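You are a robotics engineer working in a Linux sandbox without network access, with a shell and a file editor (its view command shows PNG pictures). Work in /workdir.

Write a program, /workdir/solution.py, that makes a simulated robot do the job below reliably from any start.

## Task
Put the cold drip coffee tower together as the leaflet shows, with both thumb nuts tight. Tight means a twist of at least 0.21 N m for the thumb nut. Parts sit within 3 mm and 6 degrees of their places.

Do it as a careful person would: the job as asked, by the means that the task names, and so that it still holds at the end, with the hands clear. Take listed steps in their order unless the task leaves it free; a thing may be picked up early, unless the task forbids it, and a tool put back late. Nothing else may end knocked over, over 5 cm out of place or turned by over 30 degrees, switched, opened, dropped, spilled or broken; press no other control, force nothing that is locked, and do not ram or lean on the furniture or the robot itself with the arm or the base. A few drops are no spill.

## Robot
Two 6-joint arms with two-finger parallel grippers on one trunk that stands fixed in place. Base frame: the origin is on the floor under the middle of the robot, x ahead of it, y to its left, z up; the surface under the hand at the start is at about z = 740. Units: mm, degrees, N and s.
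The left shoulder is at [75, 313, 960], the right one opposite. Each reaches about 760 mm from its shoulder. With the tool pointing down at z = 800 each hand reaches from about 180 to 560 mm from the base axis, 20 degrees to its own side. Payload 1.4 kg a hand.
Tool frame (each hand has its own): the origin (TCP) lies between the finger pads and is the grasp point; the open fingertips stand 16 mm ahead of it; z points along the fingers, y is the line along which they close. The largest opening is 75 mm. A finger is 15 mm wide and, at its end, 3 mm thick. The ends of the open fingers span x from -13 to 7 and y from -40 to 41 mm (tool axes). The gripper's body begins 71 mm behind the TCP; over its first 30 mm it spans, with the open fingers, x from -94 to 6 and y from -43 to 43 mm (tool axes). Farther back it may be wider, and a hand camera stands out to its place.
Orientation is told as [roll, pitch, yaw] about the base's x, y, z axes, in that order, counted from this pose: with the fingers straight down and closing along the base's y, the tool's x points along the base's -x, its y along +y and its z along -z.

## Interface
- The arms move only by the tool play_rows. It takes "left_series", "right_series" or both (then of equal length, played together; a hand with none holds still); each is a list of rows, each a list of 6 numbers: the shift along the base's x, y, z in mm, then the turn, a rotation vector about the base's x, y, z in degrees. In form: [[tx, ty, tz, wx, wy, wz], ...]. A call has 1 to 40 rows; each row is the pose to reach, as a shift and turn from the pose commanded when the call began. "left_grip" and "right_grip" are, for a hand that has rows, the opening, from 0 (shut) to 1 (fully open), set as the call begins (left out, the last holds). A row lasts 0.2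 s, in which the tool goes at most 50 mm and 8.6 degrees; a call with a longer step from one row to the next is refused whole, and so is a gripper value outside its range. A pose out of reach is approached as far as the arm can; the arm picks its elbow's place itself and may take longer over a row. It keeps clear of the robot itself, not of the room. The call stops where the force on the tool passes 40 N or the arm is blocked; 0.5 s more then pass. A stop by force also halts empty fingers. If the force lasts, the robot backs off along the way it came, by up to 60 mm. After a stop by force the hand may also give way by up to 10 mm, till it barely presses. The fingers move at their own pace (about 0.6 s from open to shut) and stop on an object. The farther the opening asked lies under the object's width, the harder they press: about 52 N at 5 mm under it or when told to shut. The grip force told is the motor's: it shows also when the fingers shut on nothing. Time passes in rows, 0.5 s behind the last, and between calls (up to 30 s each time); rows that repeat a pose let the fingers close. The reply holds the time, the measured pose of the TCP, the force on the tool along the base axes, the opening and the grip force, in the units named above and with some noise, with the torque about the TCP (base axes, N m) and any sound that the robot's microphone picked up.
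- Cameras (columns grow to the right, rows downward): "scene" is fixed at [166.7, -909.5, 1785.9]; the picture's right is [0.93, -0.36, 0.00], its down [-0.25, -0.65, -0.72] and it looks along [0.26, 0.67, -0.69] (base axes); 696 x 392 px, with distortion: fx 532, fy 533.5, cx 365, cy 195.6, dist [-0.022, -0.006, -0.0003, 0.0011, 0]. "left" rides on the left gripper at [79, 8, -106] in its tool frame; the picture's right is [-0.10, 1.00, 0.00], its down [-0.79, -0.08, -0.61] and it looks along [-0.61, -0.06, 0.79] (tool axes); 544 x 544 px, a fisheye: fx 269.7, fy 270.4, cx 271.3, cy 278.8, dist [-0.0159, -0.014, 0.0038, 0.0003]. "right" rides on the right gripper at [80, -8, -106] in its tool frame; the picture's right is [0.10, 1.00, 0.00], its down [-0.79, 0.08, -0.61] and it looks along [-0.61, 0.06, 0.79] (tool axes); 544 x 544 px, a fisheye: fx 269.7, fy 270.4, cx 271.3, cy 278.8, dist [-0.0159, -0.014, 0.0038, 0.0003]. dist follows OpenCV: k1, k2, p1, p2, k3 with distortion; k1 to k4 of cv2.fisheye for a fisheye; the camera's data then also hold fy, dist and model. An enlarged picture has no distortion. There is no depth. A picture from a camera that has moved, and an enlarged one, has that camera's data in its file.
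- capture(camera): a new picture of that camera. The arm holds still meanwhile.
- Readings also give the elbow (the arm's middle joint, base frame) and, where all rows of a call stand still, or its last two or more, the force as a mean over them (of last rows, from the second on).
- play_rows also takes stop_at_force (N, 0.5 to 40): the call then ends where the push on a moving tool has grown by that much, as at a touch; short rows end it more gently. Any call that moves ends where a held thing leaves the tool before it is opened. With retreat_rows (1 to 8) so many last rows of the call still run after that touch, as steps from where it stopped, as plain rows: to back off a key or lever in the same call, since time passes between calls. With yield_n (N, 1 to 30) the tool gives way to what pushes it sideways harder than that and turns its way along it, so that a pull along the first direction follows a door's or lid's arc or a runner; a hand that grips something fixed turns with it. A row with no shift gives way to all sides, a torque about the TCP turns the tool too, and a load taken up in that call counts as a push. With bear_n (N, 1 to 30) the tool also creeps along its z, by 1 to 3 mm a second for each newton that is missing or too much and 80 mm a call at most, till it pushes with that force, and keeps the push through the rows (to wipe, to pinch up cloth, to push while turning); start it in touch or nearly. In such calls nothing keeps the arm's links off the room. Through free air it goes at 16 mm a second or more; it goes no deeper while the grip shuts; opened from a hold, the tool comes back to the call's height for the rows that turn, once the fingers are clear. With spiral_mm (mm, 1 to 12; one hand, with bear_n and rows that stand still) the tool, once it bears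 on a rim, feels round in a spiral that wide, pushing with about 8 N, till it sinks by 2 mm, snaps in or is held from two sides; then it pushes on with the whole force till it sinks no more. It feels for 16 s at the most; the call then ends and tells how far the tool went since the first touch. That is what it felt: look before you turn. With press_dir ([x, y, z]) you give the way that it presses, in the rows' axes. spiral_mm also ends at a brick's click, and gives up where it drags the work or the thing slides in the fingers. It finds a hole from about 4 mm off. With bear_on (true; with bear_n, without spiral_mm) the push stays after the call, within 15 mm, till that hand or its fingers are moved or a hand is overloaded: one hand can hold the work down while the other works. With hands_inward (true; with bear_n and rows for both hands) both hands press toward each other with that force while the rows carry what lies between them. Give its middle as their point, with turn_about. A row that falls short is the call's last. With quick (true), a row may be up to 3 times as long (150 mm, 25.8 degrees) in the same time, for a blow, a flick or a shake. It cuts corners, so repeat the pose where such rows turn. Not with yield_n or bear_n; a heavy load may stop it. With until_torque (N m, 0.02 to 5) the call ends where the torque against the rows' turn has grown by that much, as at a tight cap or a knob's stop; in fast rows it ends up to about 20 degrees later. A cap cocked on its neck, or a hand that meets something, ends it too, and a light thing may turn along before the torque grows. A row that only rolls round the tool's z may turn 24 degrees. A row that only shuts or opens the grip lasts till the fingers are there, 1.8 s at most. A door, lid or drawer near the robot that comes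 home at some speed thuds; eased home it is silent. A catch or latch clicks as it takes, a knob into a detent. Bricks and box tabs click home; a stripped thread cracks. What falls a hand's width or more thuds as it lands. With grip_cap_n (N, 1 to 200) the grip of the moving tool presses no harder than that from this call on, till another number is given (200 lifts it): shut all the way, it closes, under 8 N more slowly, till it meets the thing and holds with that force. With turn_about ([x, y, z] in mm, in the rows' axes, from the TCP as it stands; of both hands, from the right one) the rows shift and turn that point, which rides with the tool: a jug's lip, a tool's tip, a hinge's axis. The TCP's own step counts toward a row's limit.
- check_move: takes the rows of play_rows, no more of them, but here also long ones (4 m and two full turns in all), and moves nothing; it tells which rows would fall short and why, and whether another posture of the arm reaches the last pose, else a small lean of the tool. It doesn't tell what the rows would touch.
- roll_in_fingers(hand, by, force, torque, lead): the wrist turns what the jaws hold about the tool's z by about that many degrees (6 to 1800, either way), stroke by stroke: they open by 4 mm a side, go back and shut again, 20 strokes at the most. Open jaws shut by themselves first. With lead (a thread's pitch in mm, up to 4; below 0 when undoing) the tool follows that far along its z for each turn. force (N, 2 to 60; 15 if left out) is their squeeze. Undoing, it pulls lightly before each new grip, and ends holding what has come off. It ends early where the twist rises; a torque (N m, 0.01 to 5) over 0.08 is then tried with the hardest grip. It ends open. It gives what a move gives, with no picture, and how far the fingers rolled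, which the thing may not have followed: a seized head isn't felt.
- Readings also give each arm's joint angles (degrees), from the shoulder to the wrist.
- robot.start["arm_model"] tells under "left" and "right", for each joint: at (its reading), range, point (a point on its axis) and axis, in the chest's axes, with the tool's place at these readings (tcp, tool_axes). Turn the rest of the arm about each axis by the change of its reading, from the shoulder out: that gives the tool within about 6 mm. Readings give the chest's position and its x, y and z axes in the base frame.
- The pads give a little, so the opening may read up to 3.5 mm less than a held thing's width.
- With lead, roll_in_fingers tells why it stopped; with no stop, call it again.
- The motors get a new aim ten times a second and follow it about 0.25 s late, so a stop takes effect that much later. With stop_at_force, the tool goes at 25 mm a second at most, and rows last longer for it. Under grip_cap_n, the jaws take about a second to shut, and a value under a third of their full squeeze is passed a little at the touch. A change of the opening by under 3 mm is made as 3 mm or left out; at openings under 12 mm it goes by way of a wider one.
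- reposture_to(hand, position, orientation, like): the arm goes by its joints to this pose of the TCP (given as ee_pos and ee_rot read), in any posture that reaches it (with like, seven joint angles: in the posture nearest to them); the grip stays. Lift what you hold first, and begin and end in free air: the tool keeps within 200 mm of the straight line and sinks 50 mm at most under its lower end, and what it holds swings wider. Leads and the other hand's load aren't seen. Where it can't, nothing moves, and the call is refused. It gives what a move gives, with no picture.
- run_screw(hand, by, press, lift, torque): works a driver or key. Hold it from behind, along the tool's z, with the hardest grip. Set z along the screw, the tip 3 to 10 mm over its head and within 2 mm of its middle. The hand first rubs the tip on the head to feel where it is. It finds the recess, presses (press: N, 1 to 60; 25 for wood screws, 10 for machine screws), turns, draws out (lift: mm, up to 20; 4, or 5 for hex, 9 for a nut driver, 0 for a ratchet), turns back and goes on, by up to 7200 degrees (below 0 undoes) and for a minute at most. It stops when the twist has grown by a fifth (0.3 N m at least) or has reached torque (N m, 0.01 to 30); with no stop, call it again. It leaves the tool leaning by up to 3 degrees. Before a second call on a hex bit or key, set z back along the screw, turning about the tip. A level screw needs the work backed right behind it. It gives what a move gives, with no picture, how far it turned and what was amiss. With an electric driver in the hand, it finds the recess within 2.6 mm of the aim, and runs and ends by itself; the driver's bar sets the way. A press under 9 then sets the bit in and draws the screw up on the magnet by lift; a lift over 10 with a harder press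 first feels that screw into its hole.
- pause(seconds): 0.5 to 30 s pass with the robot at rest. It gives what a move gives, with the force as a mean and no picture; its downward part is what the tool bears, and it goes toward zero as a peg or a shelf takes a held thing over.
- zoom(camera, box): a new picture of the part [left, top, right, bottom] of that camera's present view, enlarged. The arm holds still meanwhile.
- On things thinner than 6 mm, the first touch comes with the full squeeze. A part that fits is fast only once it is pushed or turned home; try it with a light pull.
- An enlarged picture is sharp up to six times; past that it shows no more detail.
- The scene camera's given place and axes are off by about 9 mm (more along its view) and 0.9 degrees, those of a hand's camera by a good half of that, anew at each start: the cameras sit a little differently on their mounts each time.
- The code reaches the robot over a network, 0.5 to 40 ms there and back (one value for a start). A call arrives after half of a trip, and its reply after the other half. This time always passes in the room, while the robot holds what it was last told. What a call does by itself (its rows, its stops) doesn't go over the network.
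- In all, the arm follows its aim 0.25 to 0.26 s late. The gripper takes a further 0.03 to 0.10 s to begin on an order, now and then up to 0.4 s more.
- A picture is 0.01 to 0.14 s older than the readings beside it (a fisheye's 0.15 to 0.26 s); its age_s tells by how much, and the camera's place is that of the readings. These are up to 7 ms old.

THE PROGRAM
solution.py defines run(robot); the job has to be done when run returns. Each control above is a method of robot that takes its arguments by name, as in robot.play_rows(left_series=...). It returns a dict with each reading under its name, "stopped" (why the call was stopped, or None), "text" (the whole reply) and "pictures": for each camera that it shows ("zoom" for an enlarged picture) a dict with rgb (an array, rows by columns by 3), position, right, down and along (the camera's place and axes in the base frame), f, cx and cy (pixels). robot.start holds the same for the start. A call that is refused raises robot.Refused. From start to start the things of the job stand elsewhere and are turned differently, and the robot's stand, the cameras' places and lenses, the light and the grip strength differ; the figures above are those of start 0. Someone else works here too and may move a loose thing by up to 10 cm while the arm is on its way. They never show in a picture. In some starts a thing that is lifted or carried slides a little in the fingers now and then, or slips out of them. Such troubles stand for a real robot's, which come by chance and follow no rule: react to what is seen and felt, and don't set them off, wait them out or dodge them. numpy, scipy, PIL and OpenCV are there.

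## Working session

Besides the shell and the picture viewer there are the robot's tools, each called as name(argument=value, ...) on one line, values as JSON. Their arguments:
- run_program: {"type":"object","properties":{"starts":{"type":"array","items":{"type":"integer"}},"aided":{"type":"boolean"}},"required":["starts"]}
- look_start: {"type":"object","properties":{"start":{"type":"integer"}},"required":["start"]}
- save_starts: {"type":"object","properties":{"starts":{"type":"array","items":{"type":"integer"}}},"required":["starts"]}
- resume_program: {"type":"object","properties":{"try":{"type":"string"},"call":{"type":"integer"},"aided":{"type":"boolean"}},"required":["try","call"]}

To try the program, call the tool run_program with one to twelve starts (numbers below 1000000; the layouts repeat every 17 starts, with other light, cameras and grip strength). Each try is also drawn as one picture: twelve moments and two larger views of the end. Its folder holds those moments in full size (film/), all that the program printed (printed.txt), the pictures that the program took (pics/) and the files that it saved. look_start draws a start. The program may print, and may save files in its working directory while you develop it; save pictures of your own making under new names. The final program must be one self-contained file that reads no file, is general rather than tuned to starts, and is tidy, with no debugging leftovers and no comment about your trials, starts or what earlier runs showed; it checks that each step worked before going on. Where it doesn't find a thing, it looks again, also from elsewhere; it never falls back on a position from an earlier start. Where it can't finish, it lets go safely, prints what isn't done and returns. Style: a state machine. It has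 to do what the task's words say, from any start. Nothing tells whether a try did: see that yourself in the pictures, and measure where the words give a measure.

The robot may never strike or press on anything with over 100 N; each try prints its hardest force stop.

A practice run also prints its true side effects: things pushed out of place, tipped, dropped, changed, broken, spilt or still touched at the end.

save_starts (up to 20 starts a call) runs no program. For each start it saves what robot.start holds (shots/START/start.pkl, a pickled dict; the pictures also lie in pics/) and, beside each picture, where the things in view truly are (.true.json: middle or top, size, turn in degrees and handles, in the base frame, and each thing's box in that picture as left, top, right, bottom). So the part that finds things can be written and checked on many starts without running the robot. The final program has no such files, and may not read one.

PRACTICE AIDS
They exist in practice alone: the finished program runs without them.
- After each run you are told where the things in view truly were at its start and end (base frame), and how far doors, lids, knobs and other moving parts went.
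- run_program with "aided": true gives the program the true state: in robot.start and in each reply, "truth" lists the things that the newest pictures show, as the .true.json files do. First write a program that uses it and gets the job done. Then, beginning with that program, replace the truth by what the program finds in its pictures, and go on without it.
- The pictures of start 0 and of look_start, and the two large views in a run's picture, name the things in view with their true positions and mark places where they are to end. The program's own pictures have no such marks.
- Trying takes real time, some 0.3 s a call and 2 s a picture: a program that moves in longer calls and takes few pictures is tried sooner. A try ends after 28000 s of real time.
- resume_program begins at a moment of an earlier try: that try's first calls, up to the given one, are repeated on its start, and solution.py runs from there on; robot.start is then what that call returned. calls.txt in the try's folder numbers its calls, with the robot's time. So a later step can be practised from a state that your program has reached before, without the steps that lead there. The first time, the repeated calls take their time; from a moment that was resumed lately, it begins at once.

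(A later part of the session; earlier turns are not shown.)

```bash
        """Takes the free hand to where its camera sees the points, if possible across a direction.

        Tells whether there is such a place.
        """
        middle = points.mean(0)
        slopes, distances = (([25, 38, 50, 62], [260, 320, 380, 450]) if from_above
                             else ([42, 55, 68, 80], [220, 260, 300, 350]))
        course, slope, distance = grid(heading(middle - arm.stand) + spaced(-45, 45, 15),
                                       slopes, distances).T
        axes = facing(course, slope - 20 - 10 * from_above)
        eyes = middle - facing(course, slope)[..., 2] * distance[:, None]
        tools = np.vstack([arm.tool[None], pose(axes, eyes - axes @ arm.mount[:3, 3])])
        joints, eyes = arm.solve(tools), apply(tools, arm.mount[:3, 3])
        sight = unit(middle - eyes)
        costs = (strain(joints) / 2 + norm(eyes - middle) / 100
                 + abs(sight[:, 2] + 0.45 + 0.35 * from_above) * 2
                 + angle_between(sight, tools[:, :3, :3] @ [-0.3, 0, 0.95]).clip(15) / 8)
        if across is not None:
            costs += 3 * dot(sight, across) ** 2
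        if from_above:
            costs += self.room.random.random(len(costs)) + 3 * (norm(eyes - eyes[0]) < 60)
        else:
            costs[0] -= 0.7
        space, ranked = Space(self.room, arm, FULL_OPENING), []
        things = [thing for thing in self.room.standing(skip) if norm(thing.middle - middle) < 300]
        for i in np.argsort(costs):
            if costs[i] == np.inf or (len(ranked) > 3 and costs[i] > min(ranked)[0]):
                break
            if space.gaps(joints[i:i + 1])[0] > 14 and (tools[i, 2, 3] > 880 or not from_above):
                hidden = (hand_hides(points, eyes[i], arm.twin.tool, arm.twin.opening)
                          | hand_hides(points, eyes[i], tools[i], FULL_OPENING))
                for thing in things:
                    own = inverse(thing.pose)
                    hidden |= thing.shape.hides(apply(own, points), apply(own, eyes[i]))
                ranked.append((costs[i] + 5 * hidden.mean(), i))
        return any(i == 0 or self.travel(arm, joints[i], FULL_OPENING) for _, i in sorted(ranked)[:4])

    def watch_work(self, arm, place, skip):
        """Has the other hand watch the place that this one works at. Gives the arms that see it."""
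        thing, middle = skip[0], apply(place, skip[0].shape.middle)
        points = apply(place, thing.shape.skin[::5])
        watching = self.watch(arm.twin, np.vstack([points, points - 40 * UP]), skip,
                              unit(middle - apply(arm.tool, arm.mount[:3, 3])))
        if not watching:
            self.park(arm.twin)
        return [arm, arm.twin] if watching else [arm]

    def views_of_tower(self, arms):
        return [self.eyes.view_of_tower(arm) for arm in arms[::-1]][::-1]

    def views_around(self, centre, radius):
        """Some views of the table around a point, from different sides."""
        points = centre * [1, 1, 0] + grid(*[spaced(-radius, radius, 20)] * 2, [TABLE + 20])
        near, far = sorted(self.room.arms, key=lambda arm: norm(arm.stand - centre))
        views, across = [], None
        for arm in (near, far, near, near):
            if (len(views) < 3 and not arm.held and norm(arm.stand - centre) < 750
                    and self.watch(arm, points[::3], (), across, True)):
                views.append(self.eyes.view_of_table(arm, points))
                across = unit(centre - views[-1].eye)
        return views

    def take(self, thing, move, lift):
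        arm, grip, shape = move.arm, move.grip, thing.shape
        thing.pose, arm.claims = move.take @ inverse(grip.pose), [move.take]
        self.go(arm, looking(move.take, grip), grip.opening)
        fit = self.eyes.refit_near(View(arm), thing, 14, 4)
        log('take', shape.name, arm.name, 'pitch', angle_between(grip.pose[:3, 2], -UP), fit.quality, fit.in_sight,
            difference(fit.pose, thing.pose, shape.middle), arm.solve(move.take))
        if fit.quality < PLAIN_FIT:
            thing.lost = True
            raise Setback(f"the {shape.name} is not where it was")
        planned, thing.pose = thing.pose, nearest_turn(shape, fit.pose, thing.pose)
        if norm(difference(thing.pose, planned, shape.middle) * [1, 1, 1, 1.5, 1.5, 1]) > 24:
            raise Setback(f"the {shape.name} has moved")
        take = thing.pose @ grip.pose
        arm.settle(take @ shift(grip.retreat), 2.5)
        arm.slide(take, 0.3)
        arm.settle(take, 1.2)
        arm.aim = arm.reading
        before = arm.tool
        arm.grip(0 if grip.opening > grip.width else FULL_OPENING, grip_cap_n=200)
        log('gripped', arm.opening, difference(take, before), difference(arm.tool, before))
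        if abs(arm.opening - grip.width + 1) > 4.5:
            arm.grip(grip.opening)
            arm.slide(looking(arm.tool, grip), 0.4, lag=pushing(0))
            thing.lost = True
            raise Setback(f"the fingers have missed the {shape.name}")
        thing.in_hand, thing.grip, arm.held = inverse(arm.tool) @ thing.pose, grip, thing
        if lift:
            arm.slide(raised(arm.tool, lift), 0.3)

    def tool_for(self, arm, place):
        """The pose of the hand that brings what it holds to the place."""
        thing = arm.held
        return nearest_turn(thing.shape, place, arm.tool @ thing.in_hand) @ inverse(thing.in_hand)

    @staticmethod
    def forget_held(arm):
        thing = arm.held
        thing.pose, thing.in_hand, arm.held = arm.tool @ thing.in_hand, None, None

    def let_go(self, arm):
        grip = arm.held.grip
        self.forget_held(arm)
        arm.grip(grip.opening, grip_cap_n=200)
        arm.slide(arm.tool @ shift(grip.retreat), 0.4, lag=pushing(0))

    def set_down(self, arm, place):
        """Puts the held thing on the table."""
        thing = arm.held
        arm.claims = [place @ inverse(thing.in_hand)]
        self.go(arm, raised(place, 40) @ inverse(thing.in_hand))
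        self.eyes.measure_held([View(arm)], False)
        carry = arm.lag
        self.hold_at(arm, raised(place, 10))
        arm.slide(self.tool_for(arm, raised(place, -5)), 0.15, lag=carry)
        log('set down', (arm.tool @ thing.in_hand - place)[:3, 3], arm.lag - carry)
        arm.slide(arm.tool, 0.2, lag=pushing(2))
        self.let_go(arm)

    def line_up(self, arm, watchers, support, offset, height):
        """Holds the thing so high over its place, which is given in the support's axes.

        Gives the place as the arm has to aim at it.
        """
        eyes, thing = self.eyes, arm.held
        for round_ in range(5):
            views = self.views_of_tower(watchers)
            if not eyes.measure_held(views, round_ > 0):
                raise Setback(f"the {thing.shape.name} cannot be made out in the fingers")
            seen = support.pose
            if support is not eyes.base:
                fit = eyes.measure(views, support, 0.7, 0.3)
                log('support', fit.quality, fit.in_sight, difference(fit.pose, support.pose, UP * support.shape.height))
                seen = fit.pose if fit.quality > PLAIN_FIT else seen
            place = arm.tool @ inverse(views[0].tool) @ seen @ shift(offset)
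            tool = self.tool_for(arm, raised(place, height))
            miss = difference(tool, arm.tool, thing.in_hand[:3, 3])
            log('line up', miss)
            if norm(miss[:2]) < 0.8 and norm(miss[3:]) < 1.2 and abs(miss[2]) < 3.5:
                break
            if joint_room(arm.solve(np.array([tool, raised(tool, -height)]))).min() < 0:
                raise Setback(f"the {thing.shape.name} has turned too far in the fingers")
            if norm(miss[:2]) > 6 and miss[2] > -6:
                self.hold_at(arm, raised(place, height + 8))
            self.hold_at(arm, raised(place, height))
        return place

'''+mid+'''    def lower(self, arm, place, entry, force):
        """Lets the held thing down onto its place, which it enters at the height `entry`.

        Tells whether it got there. force is how many mm of lag may bear on it at the end.
        """
        carry, self.eyes.pushed = arm.lag, 1.0

        def down_to(height, steer):
            lag = np.r_[arm.lag[:2], carry[2], arm.lag[3:]] if steer else carry
            arm.slide(self.tool_for(arm, raised(place, height)), 0.2, lag=lag)
            log('  down', height - entry, self.height_over(arm, place) - UP * entry, arm.lag - carry, arm.force, arm.opening)
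            return self.height_over(arm, place)[2]

        reaches, begun = [2.5, 3.5, 5.0], entry - self.height_over(arm, place)[2]
        depths = [-3, 0, 4, 9, 14, 19, 26, *spaced(26, max(entry, 27), 45)[1:]]
        for depth in [depth for depth in depths if begun - 3 < depth < entry - 1] + [entry + 5]:
            if depth == 14 and arm.held.shape is SLEEVE:
                arm.grip(0, grip_cap_n=5)
            reached = down_to(entry - depth, depth < 10)
            while reached > max(entry - depth + 7, 2.5) and reaches:
                down_to(reached + 2, False)
                self.wiggle(arm, reaches.pop(0), 8)
                log('stirred', self.height_over(arm, place) - UP * entry, arm.lag - carry)
                reached = down_to(entry - depth, False)
            if reached > max(entry - depth + 7, 2.5):
                break
        if reached < 8:
            arm.slide(self.tool_for(arm, place), 0.2, lag=pushing(force))
            reached = self.height_over(arm, place)[2]
        arm.slide(arm.tool, 0.2, lag=pushing(3) if reached < 8 else carry)
        log('seated', self.height_over(arm, place), arm.lag, arm.force)
        return reached < 8
'''
open('src/70_hands.py','w').write(s)

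s=open('src/75_base.py').read()
s=s.replace('''    def pulls(self, base):''','''    def lane(self):
        """Points around all that the base covers now, on its way and at the work place."""
        corners = grid([-1, 1], [-1, 1], [0])
        return np.vstack([apply(self.room.base.pose, corners * [110, 65, 0]),
                          apply(Calibration.on_table(WORK_PLACE), corners * [140, 95, 0])])

    def in_the_way(self):
        """The loose things on the bare table in the base's lane."""
        room, hull = self.room, ConvexHull(self.lane()[:, :2]).equations
        return [thing for thing in room.standing([room.base])
                if not thing.fitted and thing.shape is not PEG
                and room.floor(thing.middle[None], -10)[0] == TABLE
                and (apply(thing.pose, thing.shape.skin)[:, :2] @ hull[:, :2].T + hull[:, 2]).max(1).min() < 0]

    def pulls(self, base):''')
s=s.replace("free = room.free_table([base])","free = room.free_table([thing for thing in room.things if thing is base or thing.fitted])")
s=s.replace('''    def pull(self, base):
        """Makes one pull toward the work place."""
''','''    def pull(self):
        """Makes one pull toward the work place."""
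        base = self.room.base
''')
s=s.replace('''        fit = hands.eyes.refit_near(View(arm), base, 6, 0.6)
''','''        fit = hands.eyes.refit_near(View(arm), base, 8, 0.6)
        hands.eyes.lose_base()
''').replace('''        take = shift(*error[:2], 0) @ tools[0]
''','''        if fit.quality < PLAIN_FIT - 0.05:
            raise Setback("the base is not where it was")
        take = shift(*error[:2], 0) @ tools[0]
''').replace('''        arm.follow(arm.solve(tools[1:]), 0.25)
''','''        if arm.opening < 3:
            raise Setback("the fingers have missed the rod")
        arm.follow(arm.solve(tools[1:]), 0.25)
''').replace('''        base.pose = shift(*difference(arm.tool, tools[-1])[:2], 0) @ Calibration.on_table(stations[-1])
        hands.eyes.pushed = 500.0
''','''        self.room.move_tower(shift(*difference(arm.tool, tools[-1])[:2], 0)
                             @ Calibration.on_table(stations[-1]))
''').replace('''                    base.pose = place
''','''                    self.room.move_tower(place)
''').replace('''        base.pose = here
''','''        self.room.move_tower(here)
''')
open('src/75_base.py','w').write(s)
s=open('src/50_room.py').read()
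old=s[s.index('    def move_tower('):s.index('    def floor(')]
s=s.replace(old,'''    def move_tower(self, place):
        self.base.pose = place
        for thing in self.things:
            if thing.fitted:
                thing.pose = place @ thing.in_tower

''').replace("self.in_hand = self.grip = None","self.in_hand = self.in_tower = self.grip = None")
open('src/50_room.py','w').write(s)

s=open('src/80_nuts.py').read()
s=s.replace('''NUT_PITCH, NUT_OPENING = 15.0, 44.0
''','''NUT_PITCH, NUT_OPENING = 15.0, 44.0
TIGHT = 0.31  # N m to turn a nut up to, beyond what the wrist reads while it runs free
''').replace('''        self.room, self.hands = room, hands
''','''        self.room, self.hands = room, hands
        self.free_running, self.alarm = [], 0.1
''')
s+='''
    def start(self, arm, place):
        """Sets the held nut on the rod and turns it in. Tells whether it withstands a light pull."""
        hands, carry = self.hands, arm.lag
        self.free_running, self.alarm, hands.eyes.pushed = [0.05], 0.1, 1.0
        for height in (11, 8, 5, 2):
            arm.slide(hands.tool_for(arm, raised(place, height)), 0.2,
                      lag=np.r_[arm.lag[:2], carry[2], arm.lag[3:]])
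            log('  nut down', height, hands.height_over(arm, place), arm.lag - carry, arm.force)
        tools = self.stroke_from(arm, hands.tool_for(arm, raised(place, 2)), place[:3, 3])
        tools = tools[norm(difference(tools, arm.tool)).argmin():]
        for part in np.array_split(tools, min(4, len(tools))):
            arm.follow(arm.solve(part), 0.4, lag=carry)
            log('first', len(tools) * 3, hands.height_over(arm, place), arm.lag - carry, arm.force, arm.moment * 100)
            if abs(arm.lag[5] - carry[5]) > 4:
                break
        before = arm.tool
        arm.slide(before, 0.2, lag=carry + pushing(-12))
        risen = difference(arm.tool, before)[2]
        log('pulled', risen, arm.force)
        if risen < 4:
            arm.slide(before, 0.2, lag=pushing(0))
            hands.forget_held(arm)
            arm.grip(NUT_OPENING)
        return risen < 4

    def stroke(self, arm, seat):
        """The poses of a stroke with the fingers around the nut."""
        return self.stroke_from(arm, drawn_back(pose(facing(0, NUT_PITCH), seat + UP * 11.5), 10), seat)

    def grip_anew(self, arm, tools, at, force):
        """Turns the open hand to a pose of the stroke and shuts it there."""
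        now = norm(difference(tools, arm.tool)).argmin()
        arm.follow(arm.solve(tools[np.linspace(now, at, abs(now - at) + 1).astype(int)]), lag=pushing(0))
        arm.settle(tools[at], 1.2, 2)
        arm.aim = arm.reading
        arm.grip(0, grip_cap_n=force)
        log('  gripped', arm.opening, difference(arm.tool, tools[at]), arm.moment * 100)
        if abs(arm.opening - 27) > 4:
            raise Setback("the fingers have missed the thumb nut")

    @staticmethod
    def let_go(arm):
        arm.slide(arm.tool, 0.3, lag=pushing(0))
        arm.grip(NUT_OPENING)

    def run_down(self, arm, seat):
        """Gives the nut one stroke. Tells whether it ran free to the end."""
        tools = self.stroke(arm, seat)
        self.grip_anew(arm, tools, 0, 14)
        free = arm.follow(arm.solve(tools), 0.6, until_torque=self.alarm)
        log('stroke', free, 3 * norm(difference(tools, arm.tool)).argmin(), arm.lag, arm.moment * 100)
        if free:
            self.free_running.append(arm.moment[2])
        self.let_go(arm)
        return free

    def tighten(self, arm, seat):
        """Turns the nut on in small steps. Tells whether it has become tight."""
        tools, twists = self.stroke(arm, seat), []
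        self.grip_anew(arm, tools, max(len(tools) // 2 - 8, 0), 200)
        while len(twists) < 45 and not (len(twists) > 2 and np.mean(twists[-3:]) > TIGHT):
            arm.play(np.array([nudged(arm.aim, [0, 0, 0, 0, 0, -1.2], [0, 0, 10])] * 2))
            twists.append(arm.moment[2] - np.median(self.free_running))
        log('tightened', np.median(self.free_running), (np.array(twists) * 100).round().astype(int), arm.lag)
        self.let_go(arm)
        self.hands.eyes.pushed = 3.0
        return np.mean(twists[-3:]) > TIGHT - 0.05
'''
open('src/80_nuts.py','w').write(s)
s=open('src/00_head.py').read()
s=s.replace("from functools","from enum import Enum, auto\nfrom functools")
open('src/00_head.py','w').write(s)
E
cat > src/90_job.py <<'E'
# ----------------------------------------------------------------------------------------------
# The job, as a state machine.
# ----------------------------------------------------------------------------------------------

# The leaflet's order. A part sits at (+-x, 0, z) on the last one of its support's shape, and has
# to be let down from `entry` over that place.
Step = namedtuple("Step", "shape support x z entry")
STEPS = [
    Step(CARAFE, BASE, 0, PLATE, 7.4),
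    *[Step(SLEEVE, BASE, ROD_X, PLATE, 204)] * 2,
    Step(SHELF, BASE, 0, 108, 118),
    Step(CUP, SHELF, 0, -10, SPIGOT),
    Step(SIEVE, CUP, 0, 26, 30),
    *[Step(SLEEVE, BASE, ROD_X, 120, 106)] * 2,
    Step(SHELF, BASE, 0, 206, 20),
    *[Step(NUT, BASE, ROD_X, 218, 8)] * 2,
    Step(TANK, SHELF, 0, -10, SPIGOT),
    Step(LID, TANK, 0, 77, 5),
]

# Where a hand looks from: x, y, z, course and pitch.
OVER_MIDDLE, BESIDE_TOWER = (345, 110, 1020, -15, 20), (290, 150, 1040, -35, 30)
OVER_TABLE = [(480, 170, 1010, 20, 20), (470, 450, 1000, -20, 20), PARKING]
MOST_SETBACKS, MOST_MOVES, MOST_SEARCHES, MOST_PULLS, MOST_STROKES = 10, 12, 4, 7, 45


class State(Enum):
    SURVEY = auto()
    CHOOSE = auto()
    FIND_BASE = auto()
    SEARCH = auto()
    SLIDE_BASE = auto()
    TAKE = auto()
    SET_DOWN = auto()
    LINE_UP = auto()
    INSERT = auto()
    START_NUT = auto()
    RUN_NUT_DOWN = auto()
    TIGHTEN_NUT = auto()
    CHECK = auto()
    RECOVER = auto()
    GIVE_UP = auto()
    FINISH = auto()
    END = auto()


class Job:
    """Each state is a method of the same name, which gives the next state."""

    def __init__(self, robot):
        self.robot, self.arms = robot, [Arm(robot, "left"), Arm(robot, "right")]
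        self.room = Room(self.arms)
        self.eyes, self.planner = Eyes(self.room), Planner(self.room)
        self.hands = Hands(self.room, self.eyes)
        self.mover, self.turner = BaseMover(self.room, self.hands), NutTurner(self.room, self.hands)
        self.state, self.trouble, self.tower, self.pulls = State.SURVEY, None, [self.room.base], 0
        self.begin_step()

    def begin_step(self):
        self.thing = self.move = self.offset = self.place = None
        self.watchers, self.on_seat, self.resisted, self.tight = [], False, False, False
        self.setbacks = self.moves = self.searches = self.line_ups = self.strokes = 0

    def run(self):
        while self.state is not State.END:
            log('--', self.state.name)
            checkpoint(self)
            try:
                self.state = getattr(self, self.state.name.lower())()
            except (Setback, self.robot.Refused, np.linalg.LinAlgError, ValueError) as trouble:
                log('SETBACK', repr(trouble), traceback.format_exc() if not isinstance(trouble, Setback) else '')
                self.trouble, self.setbacks = trouble, self.setbacks + 1
                self.state = {State.GIVE_UP: State.FINISH, State.FINISH: State.END}.get(
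                    self.state, State.RECOVER if self.setbacks <= MOST_SETBACKS else State.GIVE_UP)
        for step in STEPS[len(self.tower) - 1:]:
            print(f"Not done: {step.shape.name} ({self.trouble})")

    @property
    def step(self):
        return STEPS[len(self.tower) - 1]

    @property
    def support(self):
        return [thing for thing in self.tower if thing.shape is self.step.support][-1]

    @property
    def seat(self):
        return self.support.pose @ shift(self.offset)

    def goals(self):
        """The free places of this step."""
        step, goals = self.step, []
        for x in sorted({step.x, -step.x}):
            goal = Goal(self.support.pose @ shift(x, 0, step.z), step.entry + 22)
            if step.shape is NUT:
                nearest = min(self.arms, key=lambda arm: norm(arm.stand - goal.pose[:3, 3]))
                goal = goal._replace(arms=[nearest], grips=GRIPS[NUT][2:5])
            if all(norm(thing.pose - goal.pose)[:3].max() > 20 for thing in self.tower
                   if thing.shape is step.shape):
                goals.append(goal)
        return goals

    # Looking

    def survey(self):
        """Looks over the whole table. The base also tells how the arms' readings err."""
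        eyes, views, first_time = self.eyes, [], self.room.base.pose is None
        for arm in self.arms if first_time else []:
            self.hands.go(arm, pose(facing(0, 20), arm.tool[:3, 3] * [1, 1, 0] + [10, 0, 1025]))
        for arm in self.arms:
            if first_time and self.hands.visit(arm, stance(arm, *OVER_MIDDLE)):
                view = View(arm)
                eyes.sight_fingers(view)
                eyes.search_base(view)
            points = grid(spaced(390, 790, 20), spaced(60, 560, 20) * arm.side, [750, 800])
            for place in OVER_TABLE:
                if not arm.held and self.hands.visit(arm, stance(arm, *place)):
                    views.append(eyes.view_of_table(arm, points))
                    if first_time and (place is PARKING or eyes.base.lost):
                        eyes.search_base(views[-1])
        if eyes.base.lost:
            raise Setback("the base is not to be seen")
        eyes.search(views)
        return State.CHOOSE

    def find_base(self):
        for arm in self.arms:
            for place in [] if arm.held else [BESIDE_TOWER, PARKING, OVER_MIDDLE, OVER_TABLE[0]]:
                if self.hands.visit(arm, stance(arm, *place)) and self.eyes.search_base(View(arm)):
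                    break
            if not arm.held:
                self.hands.park(arm)
        if self.room.base.lost:
            raise Setback("the base is not to be seen")
        return State.CHOOSE

    def search(self):
        """Looks for lost things: where they were last, then all over, then part by part."""
        self.searches += 1
        lost = [thing for thing in self.room.things if thing.lost]
        last_seen = [thing.middle for thing in lost if thing.pose is not None]
        if self.searches % 2 and last_seen:
            regions = [(centre, 130 + 20 * self.searches) for centre in last_seen]
        elif self.searches == 2 and last_seen:
            return State.SURVEY
        else:
            regions = [(centre, 170) for centre in grid([600, 360], [-330, 0, 330], [TABLE])]
        for centre, radius in regions:
            if any(thing.lost for thing in lost):
                centre = np.r_[centre[:2], TABLE + 20]
                views = self.hands.views_around(centre, radius - 30)
                if views:
                    self.eyes.search(views, (centre, radius + 30))
        if not any(thing.lost for thing in lost):
            self.searches = 0
        return State.CHOOSE

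    # Deciding

    def choose(self):
        room = self.room
        if len(self.tower) > len(STEPS):
            return State.FINISH
        if room.base.lost:
            return State.SURVEY if room.base.pose is None else State.FIND_BASE
        if any(arm.held for arm in self.arms):
            return self.choose_for_held()
        if self.on_seat:
            return State.CHECK
        if any(thing.lost for thing in room.things) and self.searches < 2:
            return State.SEARCH
        leeway = (1 + self.pulls / 8) * (1 if len(self.tower) == 1 else 2.5)
        if off_work_place(self.eyes.calibration.stations[-1]) > leeway and self.pulls < MOST_PULLS:
            return self.clear_lane()
        things = [thing for thing in room.loose(self.step.shape) if not thing.lost]
        if not things and self.searches < MOST_SEARCHES:
            return State.SEARCH
        goals = self.goals()
        for some in ([thing for thing in things if thing is self.thing], things):
            for plan in (self.planner.straight, self.planner.by_rests):
                moves = [(move.cost, move, thing) for thing in some for move in [plan(thing, goals)] if move]
                if moves:
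                    _, self.move, self.thing = min(moves, key=first)
                    return State.TAKE
        if things and self.setbacks < 2:
            things[0].lost = True
            raise Setback(f"no grip on the {self.step.shape.name} is free")
        self.trouble = "it is out of reach" if things else "it is not to be found"
        return State.GIVE_UP

    def clear_lane(self):
        for thing in self.mover.in_the_way() if self.moves < 4 else []:
            move = self.planner.straight(thing, self.planner.rests(thing, [self.mover.lane()]))
            if move:
                self.thing, self.move = thing, move
                return State.TAKE
        return State.SLIDE_BASE

    def choose_for_held(self):
        """After a setback: another go at the thing's place, or else back to the table."""
        arm, planner = self.move.arm, self.planner
        move = None
        if self.move.goal.then is None and self.line_ups < 3:
            move = planner.carry_on(arm, self.goals())
        move = move or planner.carry_on(arm, planner.rests(arm.held))
        if move is None:
            self.trouble = "there is no place to set it down"
            return State.GIVE_UP
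        self.move = move
        return State.LINE_UP if move.goal.then is None else State.SET_DOWN

    # Moving things

    def slide_base(self):
        self.pulls += 1
        self.mover.pull()
        return State.FIND_BASE

    def take(self):
        thing, move = self.thing, self.move
        self.moves, self.line_ups = self.moves + 1, 0
        if self.moves > MOST_MOVES:
            self.trouble = "it does not get to its place"
            return State.GIVE_UP
        log('move', thing.shape.name, move.cost, thing.middle, thing.tilt, 'to', move.goal.pose[:3, 3],
            angle_between(move.goal.pose[:3, 2], UP), move.goal.then is not None)
        over = apply(inverse(move.goal.pose), thing.pose[:3, 3])
        entered = move.goal.then is None and norm(over[:2]) < 3.5 and -3 < over[2] < self.step.entry - 1
        thing.failed_grips.append((move.arm, id(move.grip)))
        self.hands.take(thing, move, 0 if entered else 42)
        thing.failed_grips.pop()
        if move.goal.then is not None:
            return State.SET_DOWN
        if entered:
            self.offset, self.place = apply(inverse(self.support.pose), move.goal.pose[:3, 3]), move.goal.pose
            return State.INSERT
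        return State.LINE_UP

    def set_down(self):
        thing, move = self.thing, self.move
        self.hands.set_down(move.arm, move.put @ inverse(move.grip.pose))
        thing.pose, thing.failed_grips = move.goal.then, []
        thing.lost = not np.allclose(move.goal.then, move.goal.pose)
        return State.CHOOSE

    def line_up(self):
        thing, move, hands, arm = self.thing, self.move, self.hands, self.move.arm
        self.line_ups += 1
        self.offset = apply(inverse(self.support.pose), move.goal.pose[:3, 3]).round(1)
        claims = [move.put @ inverse(move.grip.pose) @ inverse(thing.in_hand)]
        if thing.shape is NUT:
            stroke = self.turner.stroke_from(arm, claims[0], self.seat[:3, 3])
            claims = list(stroke[1::len(stroke) // 4 + 1]) + list(stroke[-1:]) or claims
        claims.append(raised(claims[0], move.goal.lift / 2))
        arm.claims = claims
        hands.go(arm, raised(claims[0], move.goal.lift))
        arm.claims = claims
        self.watchers = hands.watch_work(arm, arm.tool @ thing.in_hand, [thing, self.room.base, self.support])
        self.place = hands.line_up(arm, self.watchers, self.support, self.offset, self.step.entry + 6)
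        return State.START_NUT if thing.shape is NUT else State.INSERT

    def insert(self):
        arm, hands, entry = self.move.arm, self.hands, self.step.entry
        self.on_seat = True
        arrived = hands.lower(arm, self.place, entry, min(3 + 12 * (self.moves - 1), 45))
        if not arrived and entry - hands.height_over(arm, self.place)[2] < 14:
            raise Setback(f"the {self.thing.shape.name} does not go in")
        hands.let_go(arm)
        return State.CHECK

    def start_nut(self):
        self.on_seat, self.resisted, self.tight = True, False, False
        if not self.turner.start(self.move.arm, self.place):
            raise Setback("the thumb nut has not caught the thread")
        return State.CHECK

    def run_nut_down(self):
        arm, seat = self.move.arm, self.place[:3, 3]
        stroke = self.turner.stroke(arm, seat)
        if norm(difference(stroke, arm.tool)).min() > 20:
            arm.claims = list(stroke[::len(stroke) // 4 + 1])
            self.hands.go(arm, raised(stroke[0], 25), NUT_OPENING)
        for _ in range(3):
            self.strokes += 1
            if self.strokes > MOST_STROKES:
                self.trouble = "it does not screw down"
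                return State.GIVE_UP
            self.resisted = not self.turner.run_down(arm, seat)
            if self.resisted:
                break
        return State.CHECK

    def tighten_nut(self):
        self.tight = self.turner.tighten(self.move.arm, self.place[:3, 3])
        self.resisted = False
        return State.CHECK

    # Checking

    def check(self):
        """Looks whether the thing that was let go of is on its seat."""
        thing, step, arm, hands = self.thing, self.step, self.move.arm, self.hands
        skip = [thing, self.room.base, self.support]
        if not self.watchers:
            hands.watch(arm, apply(self.seat, thing.shape.skin[::5]), skip)
            self.watchers = hands.watch_work(arm, self.seat, skip)
        views = hands.views_of_tower(self.watchers)
        fit = self.eyes.measure_over(views, thing, self.seat, step.entry)
        off, tilt = apply(inverse(self.seat), fit.pose[:3, 3]), angle_between(fit.pose[:3, 2], UP)
        log('check', thing.shape.name, fit.quality, off, tilt)
        thing.pose, thing.lost = fit.pose, False
        if fit.quality < PLAIN_FIT:
            thing.pose, thing.lost, self.on_seat = self.seat, True, False
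            raise Setback(f"the {thing.shape.name} is not on the tower")
        if thing.shape is NUT and not self.tight:
            self.place = arm.tool @ inverse(views[0].tool) @ self.seat
            if self.resisted and off[2] > 2:
                self.turner.alarm = min(self.turner.alarm + 0.03, 0.22)
            return State.TIGHTEN_NUT if self.resisted and off[2] <= 2 else State.RUN_NUT_DOWN
        if thing.shape is not NUT and (off[2] > 2.3 or tilt > 4 or norm(off[:2]) > 4.5):
            self.on_seat = False
            raise Setback(f"the {thing.shape.name} is not seated")
        thing.pose = nearest_turn(thing.shape, self.seat, thing.pose)
        thing.fitted, thing.in_tower = True, inverse(self.room.base.pose) @ thing.pose
        if thing.shape in (SLEEVE, SHELF):
            self.eyes.frame = self.eyes.frame.joined(thing.shape, self.offset)
        if thing.shape is NUT:
            arm.slide(raised(arm.tool, 25))
        self.tower.append(thing)
        self.begin_step()
        return State.CHOOSE

    # Trouble, and the end

    def recover(self):
        """Brings the hands into the clear, with whatever they still hold."""
        reply = self.robot.pause(seconds=0.5)
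        self.watchers = []
        for arm in self.arms:
            arm.read(reply)
            if norm(arm.lag[:3]) > 25:
                arm.slide(arm.tool, 0.5, lag=pushing(0))
            if arm.held and not arm.has_hold:
                thing, arm.squeezing = arm.held, False
                self.hands.forget_held(arm)
                thing.lost = True
                arm.grip(thing.grip.opening, grip_cap_n=200)
                self.back_off(arm, arm.tool @ shift(thing.grip.retreat))
            elif arm.held and self.on_seat:
                height = self.step.entry + 12 - self.hands.height_over(arm, self.place)[2]
                arm.grip(0 if arm.squeezing else None, grip_cap_n=200)
                self.back_off(arm, raised(arm.tool, max(height, 0)))
                self.on_seat = False
            elif arm.squeezing and not arm.held:
                arm.grip(arm.opening + 22, grip_cap_n=200)
                self.back_off(arm, drawn_back(arm.tool, 28))
        return State.CHOOSE

    @staticmethod
    def back_off(arm, tool):
        path = arm.line(tool)
        path = path[np.minimum.accumulate(joint_room(path)) > 0]
        if len(path):
            arm.follow(path, 0.3)

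    def give_up(self):
        """Sets down what is held, or lets go of it where it is supported."""
        for arm in self.arms:
            if arm.held:
                move = None if self.on_seat else self.planner.carry_on(arm, self.planner.rests(arm.held))
                if move:
                    self.hands.set_down(arm, move.put @ inverse(move.grip.pose))
                else:
                    self.hands.let_go(arm)
        return State.FINISH

    def finish(self):
        for arm in sorted(self.arms, key=lambda arm: -arm.side * arm.tool[1, 3]):
            if arm.held or arm.squeezing:
                arm.held = None
                arm.grip(arm.opening + 22, grip_cap_n=200)
            self.hands.park(arm)
        return State.END


def run(robot):
    Job(robot).run()
E
cat > dev/x7.py <<'E'
RESUME=None
def run(robot):
    job=load_state(RESUME,robot) if RESUME else Job(robot)
    job.run()
E
python3 - <<'E'
s=open('/workdir/dev/wrap.py').read()
s=s.replace("def checkpoint(obj): save_state(obj,f'state_{_first+len(_calls)}.pkl')","def checkpoint(obj):\n    if obj.state.name in ('CHOOSE','RECOVER','TAKE','LINE_UP','CHECK','TIGHTEN_NUT','SEARCH'): save_state(obj,f'state_{_first+len(_calls)}.pkl')")
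open('/workdir/dev/wrap.py','w').write(s)
s=open('/workdir/src/55_grips.py').read()
s=s.replace("id(grip)","grip.name").replace('"pose width opening retreat cost")','"name pose width opening retreat cost")')
s=s.replace("return Grip(tool, width, min(","return Grip((pitch, ahead, width), tool, width, min(").replace("return Grip(tool, 27.0,","return Grip((course, pitch), tool, 27.0,")
open('/workdir/src/55_grips.py','w').write(s)
s=open('/workdir/src/90_job.py').read()
s=s.replace("id(move.grip)","move.grip.name").replace("norm(thing.pose - goal.pose)[:3].max() > 20","norm(thing.pose[:3, 3] - goal.pose[:3, 3]) > 20")
open('/workdir/src/90_job.py','w').write(s)
E
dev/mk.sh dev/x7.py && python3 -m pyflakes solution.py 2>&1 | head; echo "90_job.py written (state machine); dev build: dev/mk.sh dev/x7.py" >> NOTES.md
```

```text
python3.13: No module named pyflakes
```

```bash
cd /workdir; ls; ls src dev; wc -l src/*; cat dev/mk.sh dev/x7.py dev/wrap.py dev/state.py dev/res.sh dev/log.sh
```

```text
dev
pics
runs
shots
solution.py
src
start0
dev:
a6.py
am.py
basefits.pkl
col.py
colours.pkl
fingers.py
kin0.py
lay2.py
layouts.py
lib.py
log.sh
m.png
m2.png
m22.png
m27.png
mk.sh
mont.py
mv.py
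obs.pkl
obs6.pkl
obs7.pkl
reg.py
reg2.py
res.sh
scenes0.png
scenes12.png
scenes6.png
see.py
state.py
sv.py
t.py
t2.py
tb.py
td.py
tf.py
tools.py
tp.py
ts.py
ts.sh
tune.py
tune2.py
v0.py
why.py
wrap.py
x1.py
x2.py
x3.py
x4.py
x5.py
x6.py
x7.py

src:
00_head.py
10_geometry.py
20_shapes.py
30_camera.py
35_finder.py
40_arm.py
50_room.py
55_grips.py
60_eyes.py
70_hands.py
75_base.py
80_nuts.py
90_job.py
    14 src/00_head.py
   120 src/10_geometry.py
   263 src/20_shapes.py
   243 src/30_camera.py
   254 src/35_finder.py
   272 src/40_arm.py
   225 src/50_room.py
   192 src/55_grips.py
   202 src/60_eyes.py
   259 src/70_hands.py
   138 src/75_base.py
    96 src/80_nuts.py
   387 src/90_job.py
  2665 total
#!/bin/bash
# dev build: all modules + given files + recording wrapper
cd /workdir; (for f in src/*.py "$@"; do cat $f; echo; echo; done; cat dev/state.py dev/wrap.py) > solution.py; python3 -c "import ast;ast.parse(open('solution.py').read())"
RESUME=None
def run(robot):
    job=load_state(RESUME,robot) if RESUME else Job(robot)
    job.run()


# ---- development wrapper: records the replies and a log
import pickle, time, traceback
np.set_printoptions(precision=1, suppress=True, linewidth=200)
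_resume=globals().get('RESUME'); _first=int(_resume.split('_')[-1][:-4]) if _resume else 0
if _resume: open('from.txt','w').write(_resume)
_calls=[]; _log=open('log.txt','w'); _now=[0.]
def _f(x): return round(float(x),2) if isinstance(x,(float,np.floating)) else [_f(y) for y in x] if isinstance(x,(list,tuple)) else int(x) if isinstance(x,np.integer) else x
def log(*a):
    print(f'[{_first+len(_calls)} {_now[0]:.0f}s]',*map(_f,a),file=_log,flush=True)
def checkpoint(obj):
    if obj.state.name in ('CHOOSE','RECOVER','TAKE','LINE_UP','CHECK','TIGHTEN_NUT','SEARCH'): save_state(obj,f'state_{_first+len(_calls)}.pkl')
def _slim(r):
    r=dict(r)
    if 'pictures' in r: r['pictures']={k:{a:b for a,b in p.items() if a!='rgb'} for k,p in r['pictures'].items()}
    return r
class _Recorder:
    def __init__(s,r): s._r=r; s.start=r.start; s.Refused=r.Refused
    def __getattr__(s,name):
        def call(**kw):
            try: r=getattr(s._r,name)(**kw)
            except s._r.Refused as e:
                _calls.append((name,kw,'refused: '+str(e))); log('REFUSED',name,e); raise
            _calls.append((name,kw,_slim(r))); _now[0]=r.get('t',_now[0])
            if r.get('stopped'): log('stopped',name,r['stopped'])
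            return r
        return call
_run=run
def run(robot):
    try: _run(_Recorder(robot))
    except Exception:
        log(traceback.format_exc()); print(traceback.format_exc().splitlines()[-1])
    finally: pickle.dump((_slim(robot.start),_calls),open('calls.pkl','wb'))
import pickle
def save_state(obj,path):
    G=globals(); named={id(v):k for k,v in G.items() if (isinstance(v,Shape) and len(k)>2 and k.isupper()) or (isinstance(v,type) and v.__module__==Shape.__module__)}
    class P(pickle.Pickler):
        def persistent_id(s,o): return 'robot' if type(o).__name__ in('_Recorder','Replay','Fake') else named.get(id(o))
    with open(path,'wb') as f: P(f).dump(obj)
def load_state(path,robot):
    class U(pickle.Unpickler):
        def persistent_load(s,k): return robot if k=='robot' else globals()[k]
    return U(open(path,'rb')).load()
#!/bin/bash
# res.sh run call files...: build resuming from a checkpoint
cd /workdir; r=$1; c=$2; shift 2; echo "RESUME='/workdir/runs/$r/state_$c.pkl'" > /tmp/resume.py; dev/mk.sh "$@" /tmp/resume.py
#!/bin/bash
# log.sh [from] [to] [run]: the log without detail lines
d=${3:-$(ls -d /workdir/runs/* | tail -1)}; echo $d; grep -v '^  \|s\]   \|s\] base [lr]\|s\] tower\|^$' $d/log.txt | sed -n "${1:-1},${2:-\$}p" | sed 's/  */ /g; s/\[ /[/g; s/ \]/]/g; s/-0\.\([] ]\)/0\1/g; s/\.\([] ]\)/\1/g' | cut -c1-170
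```

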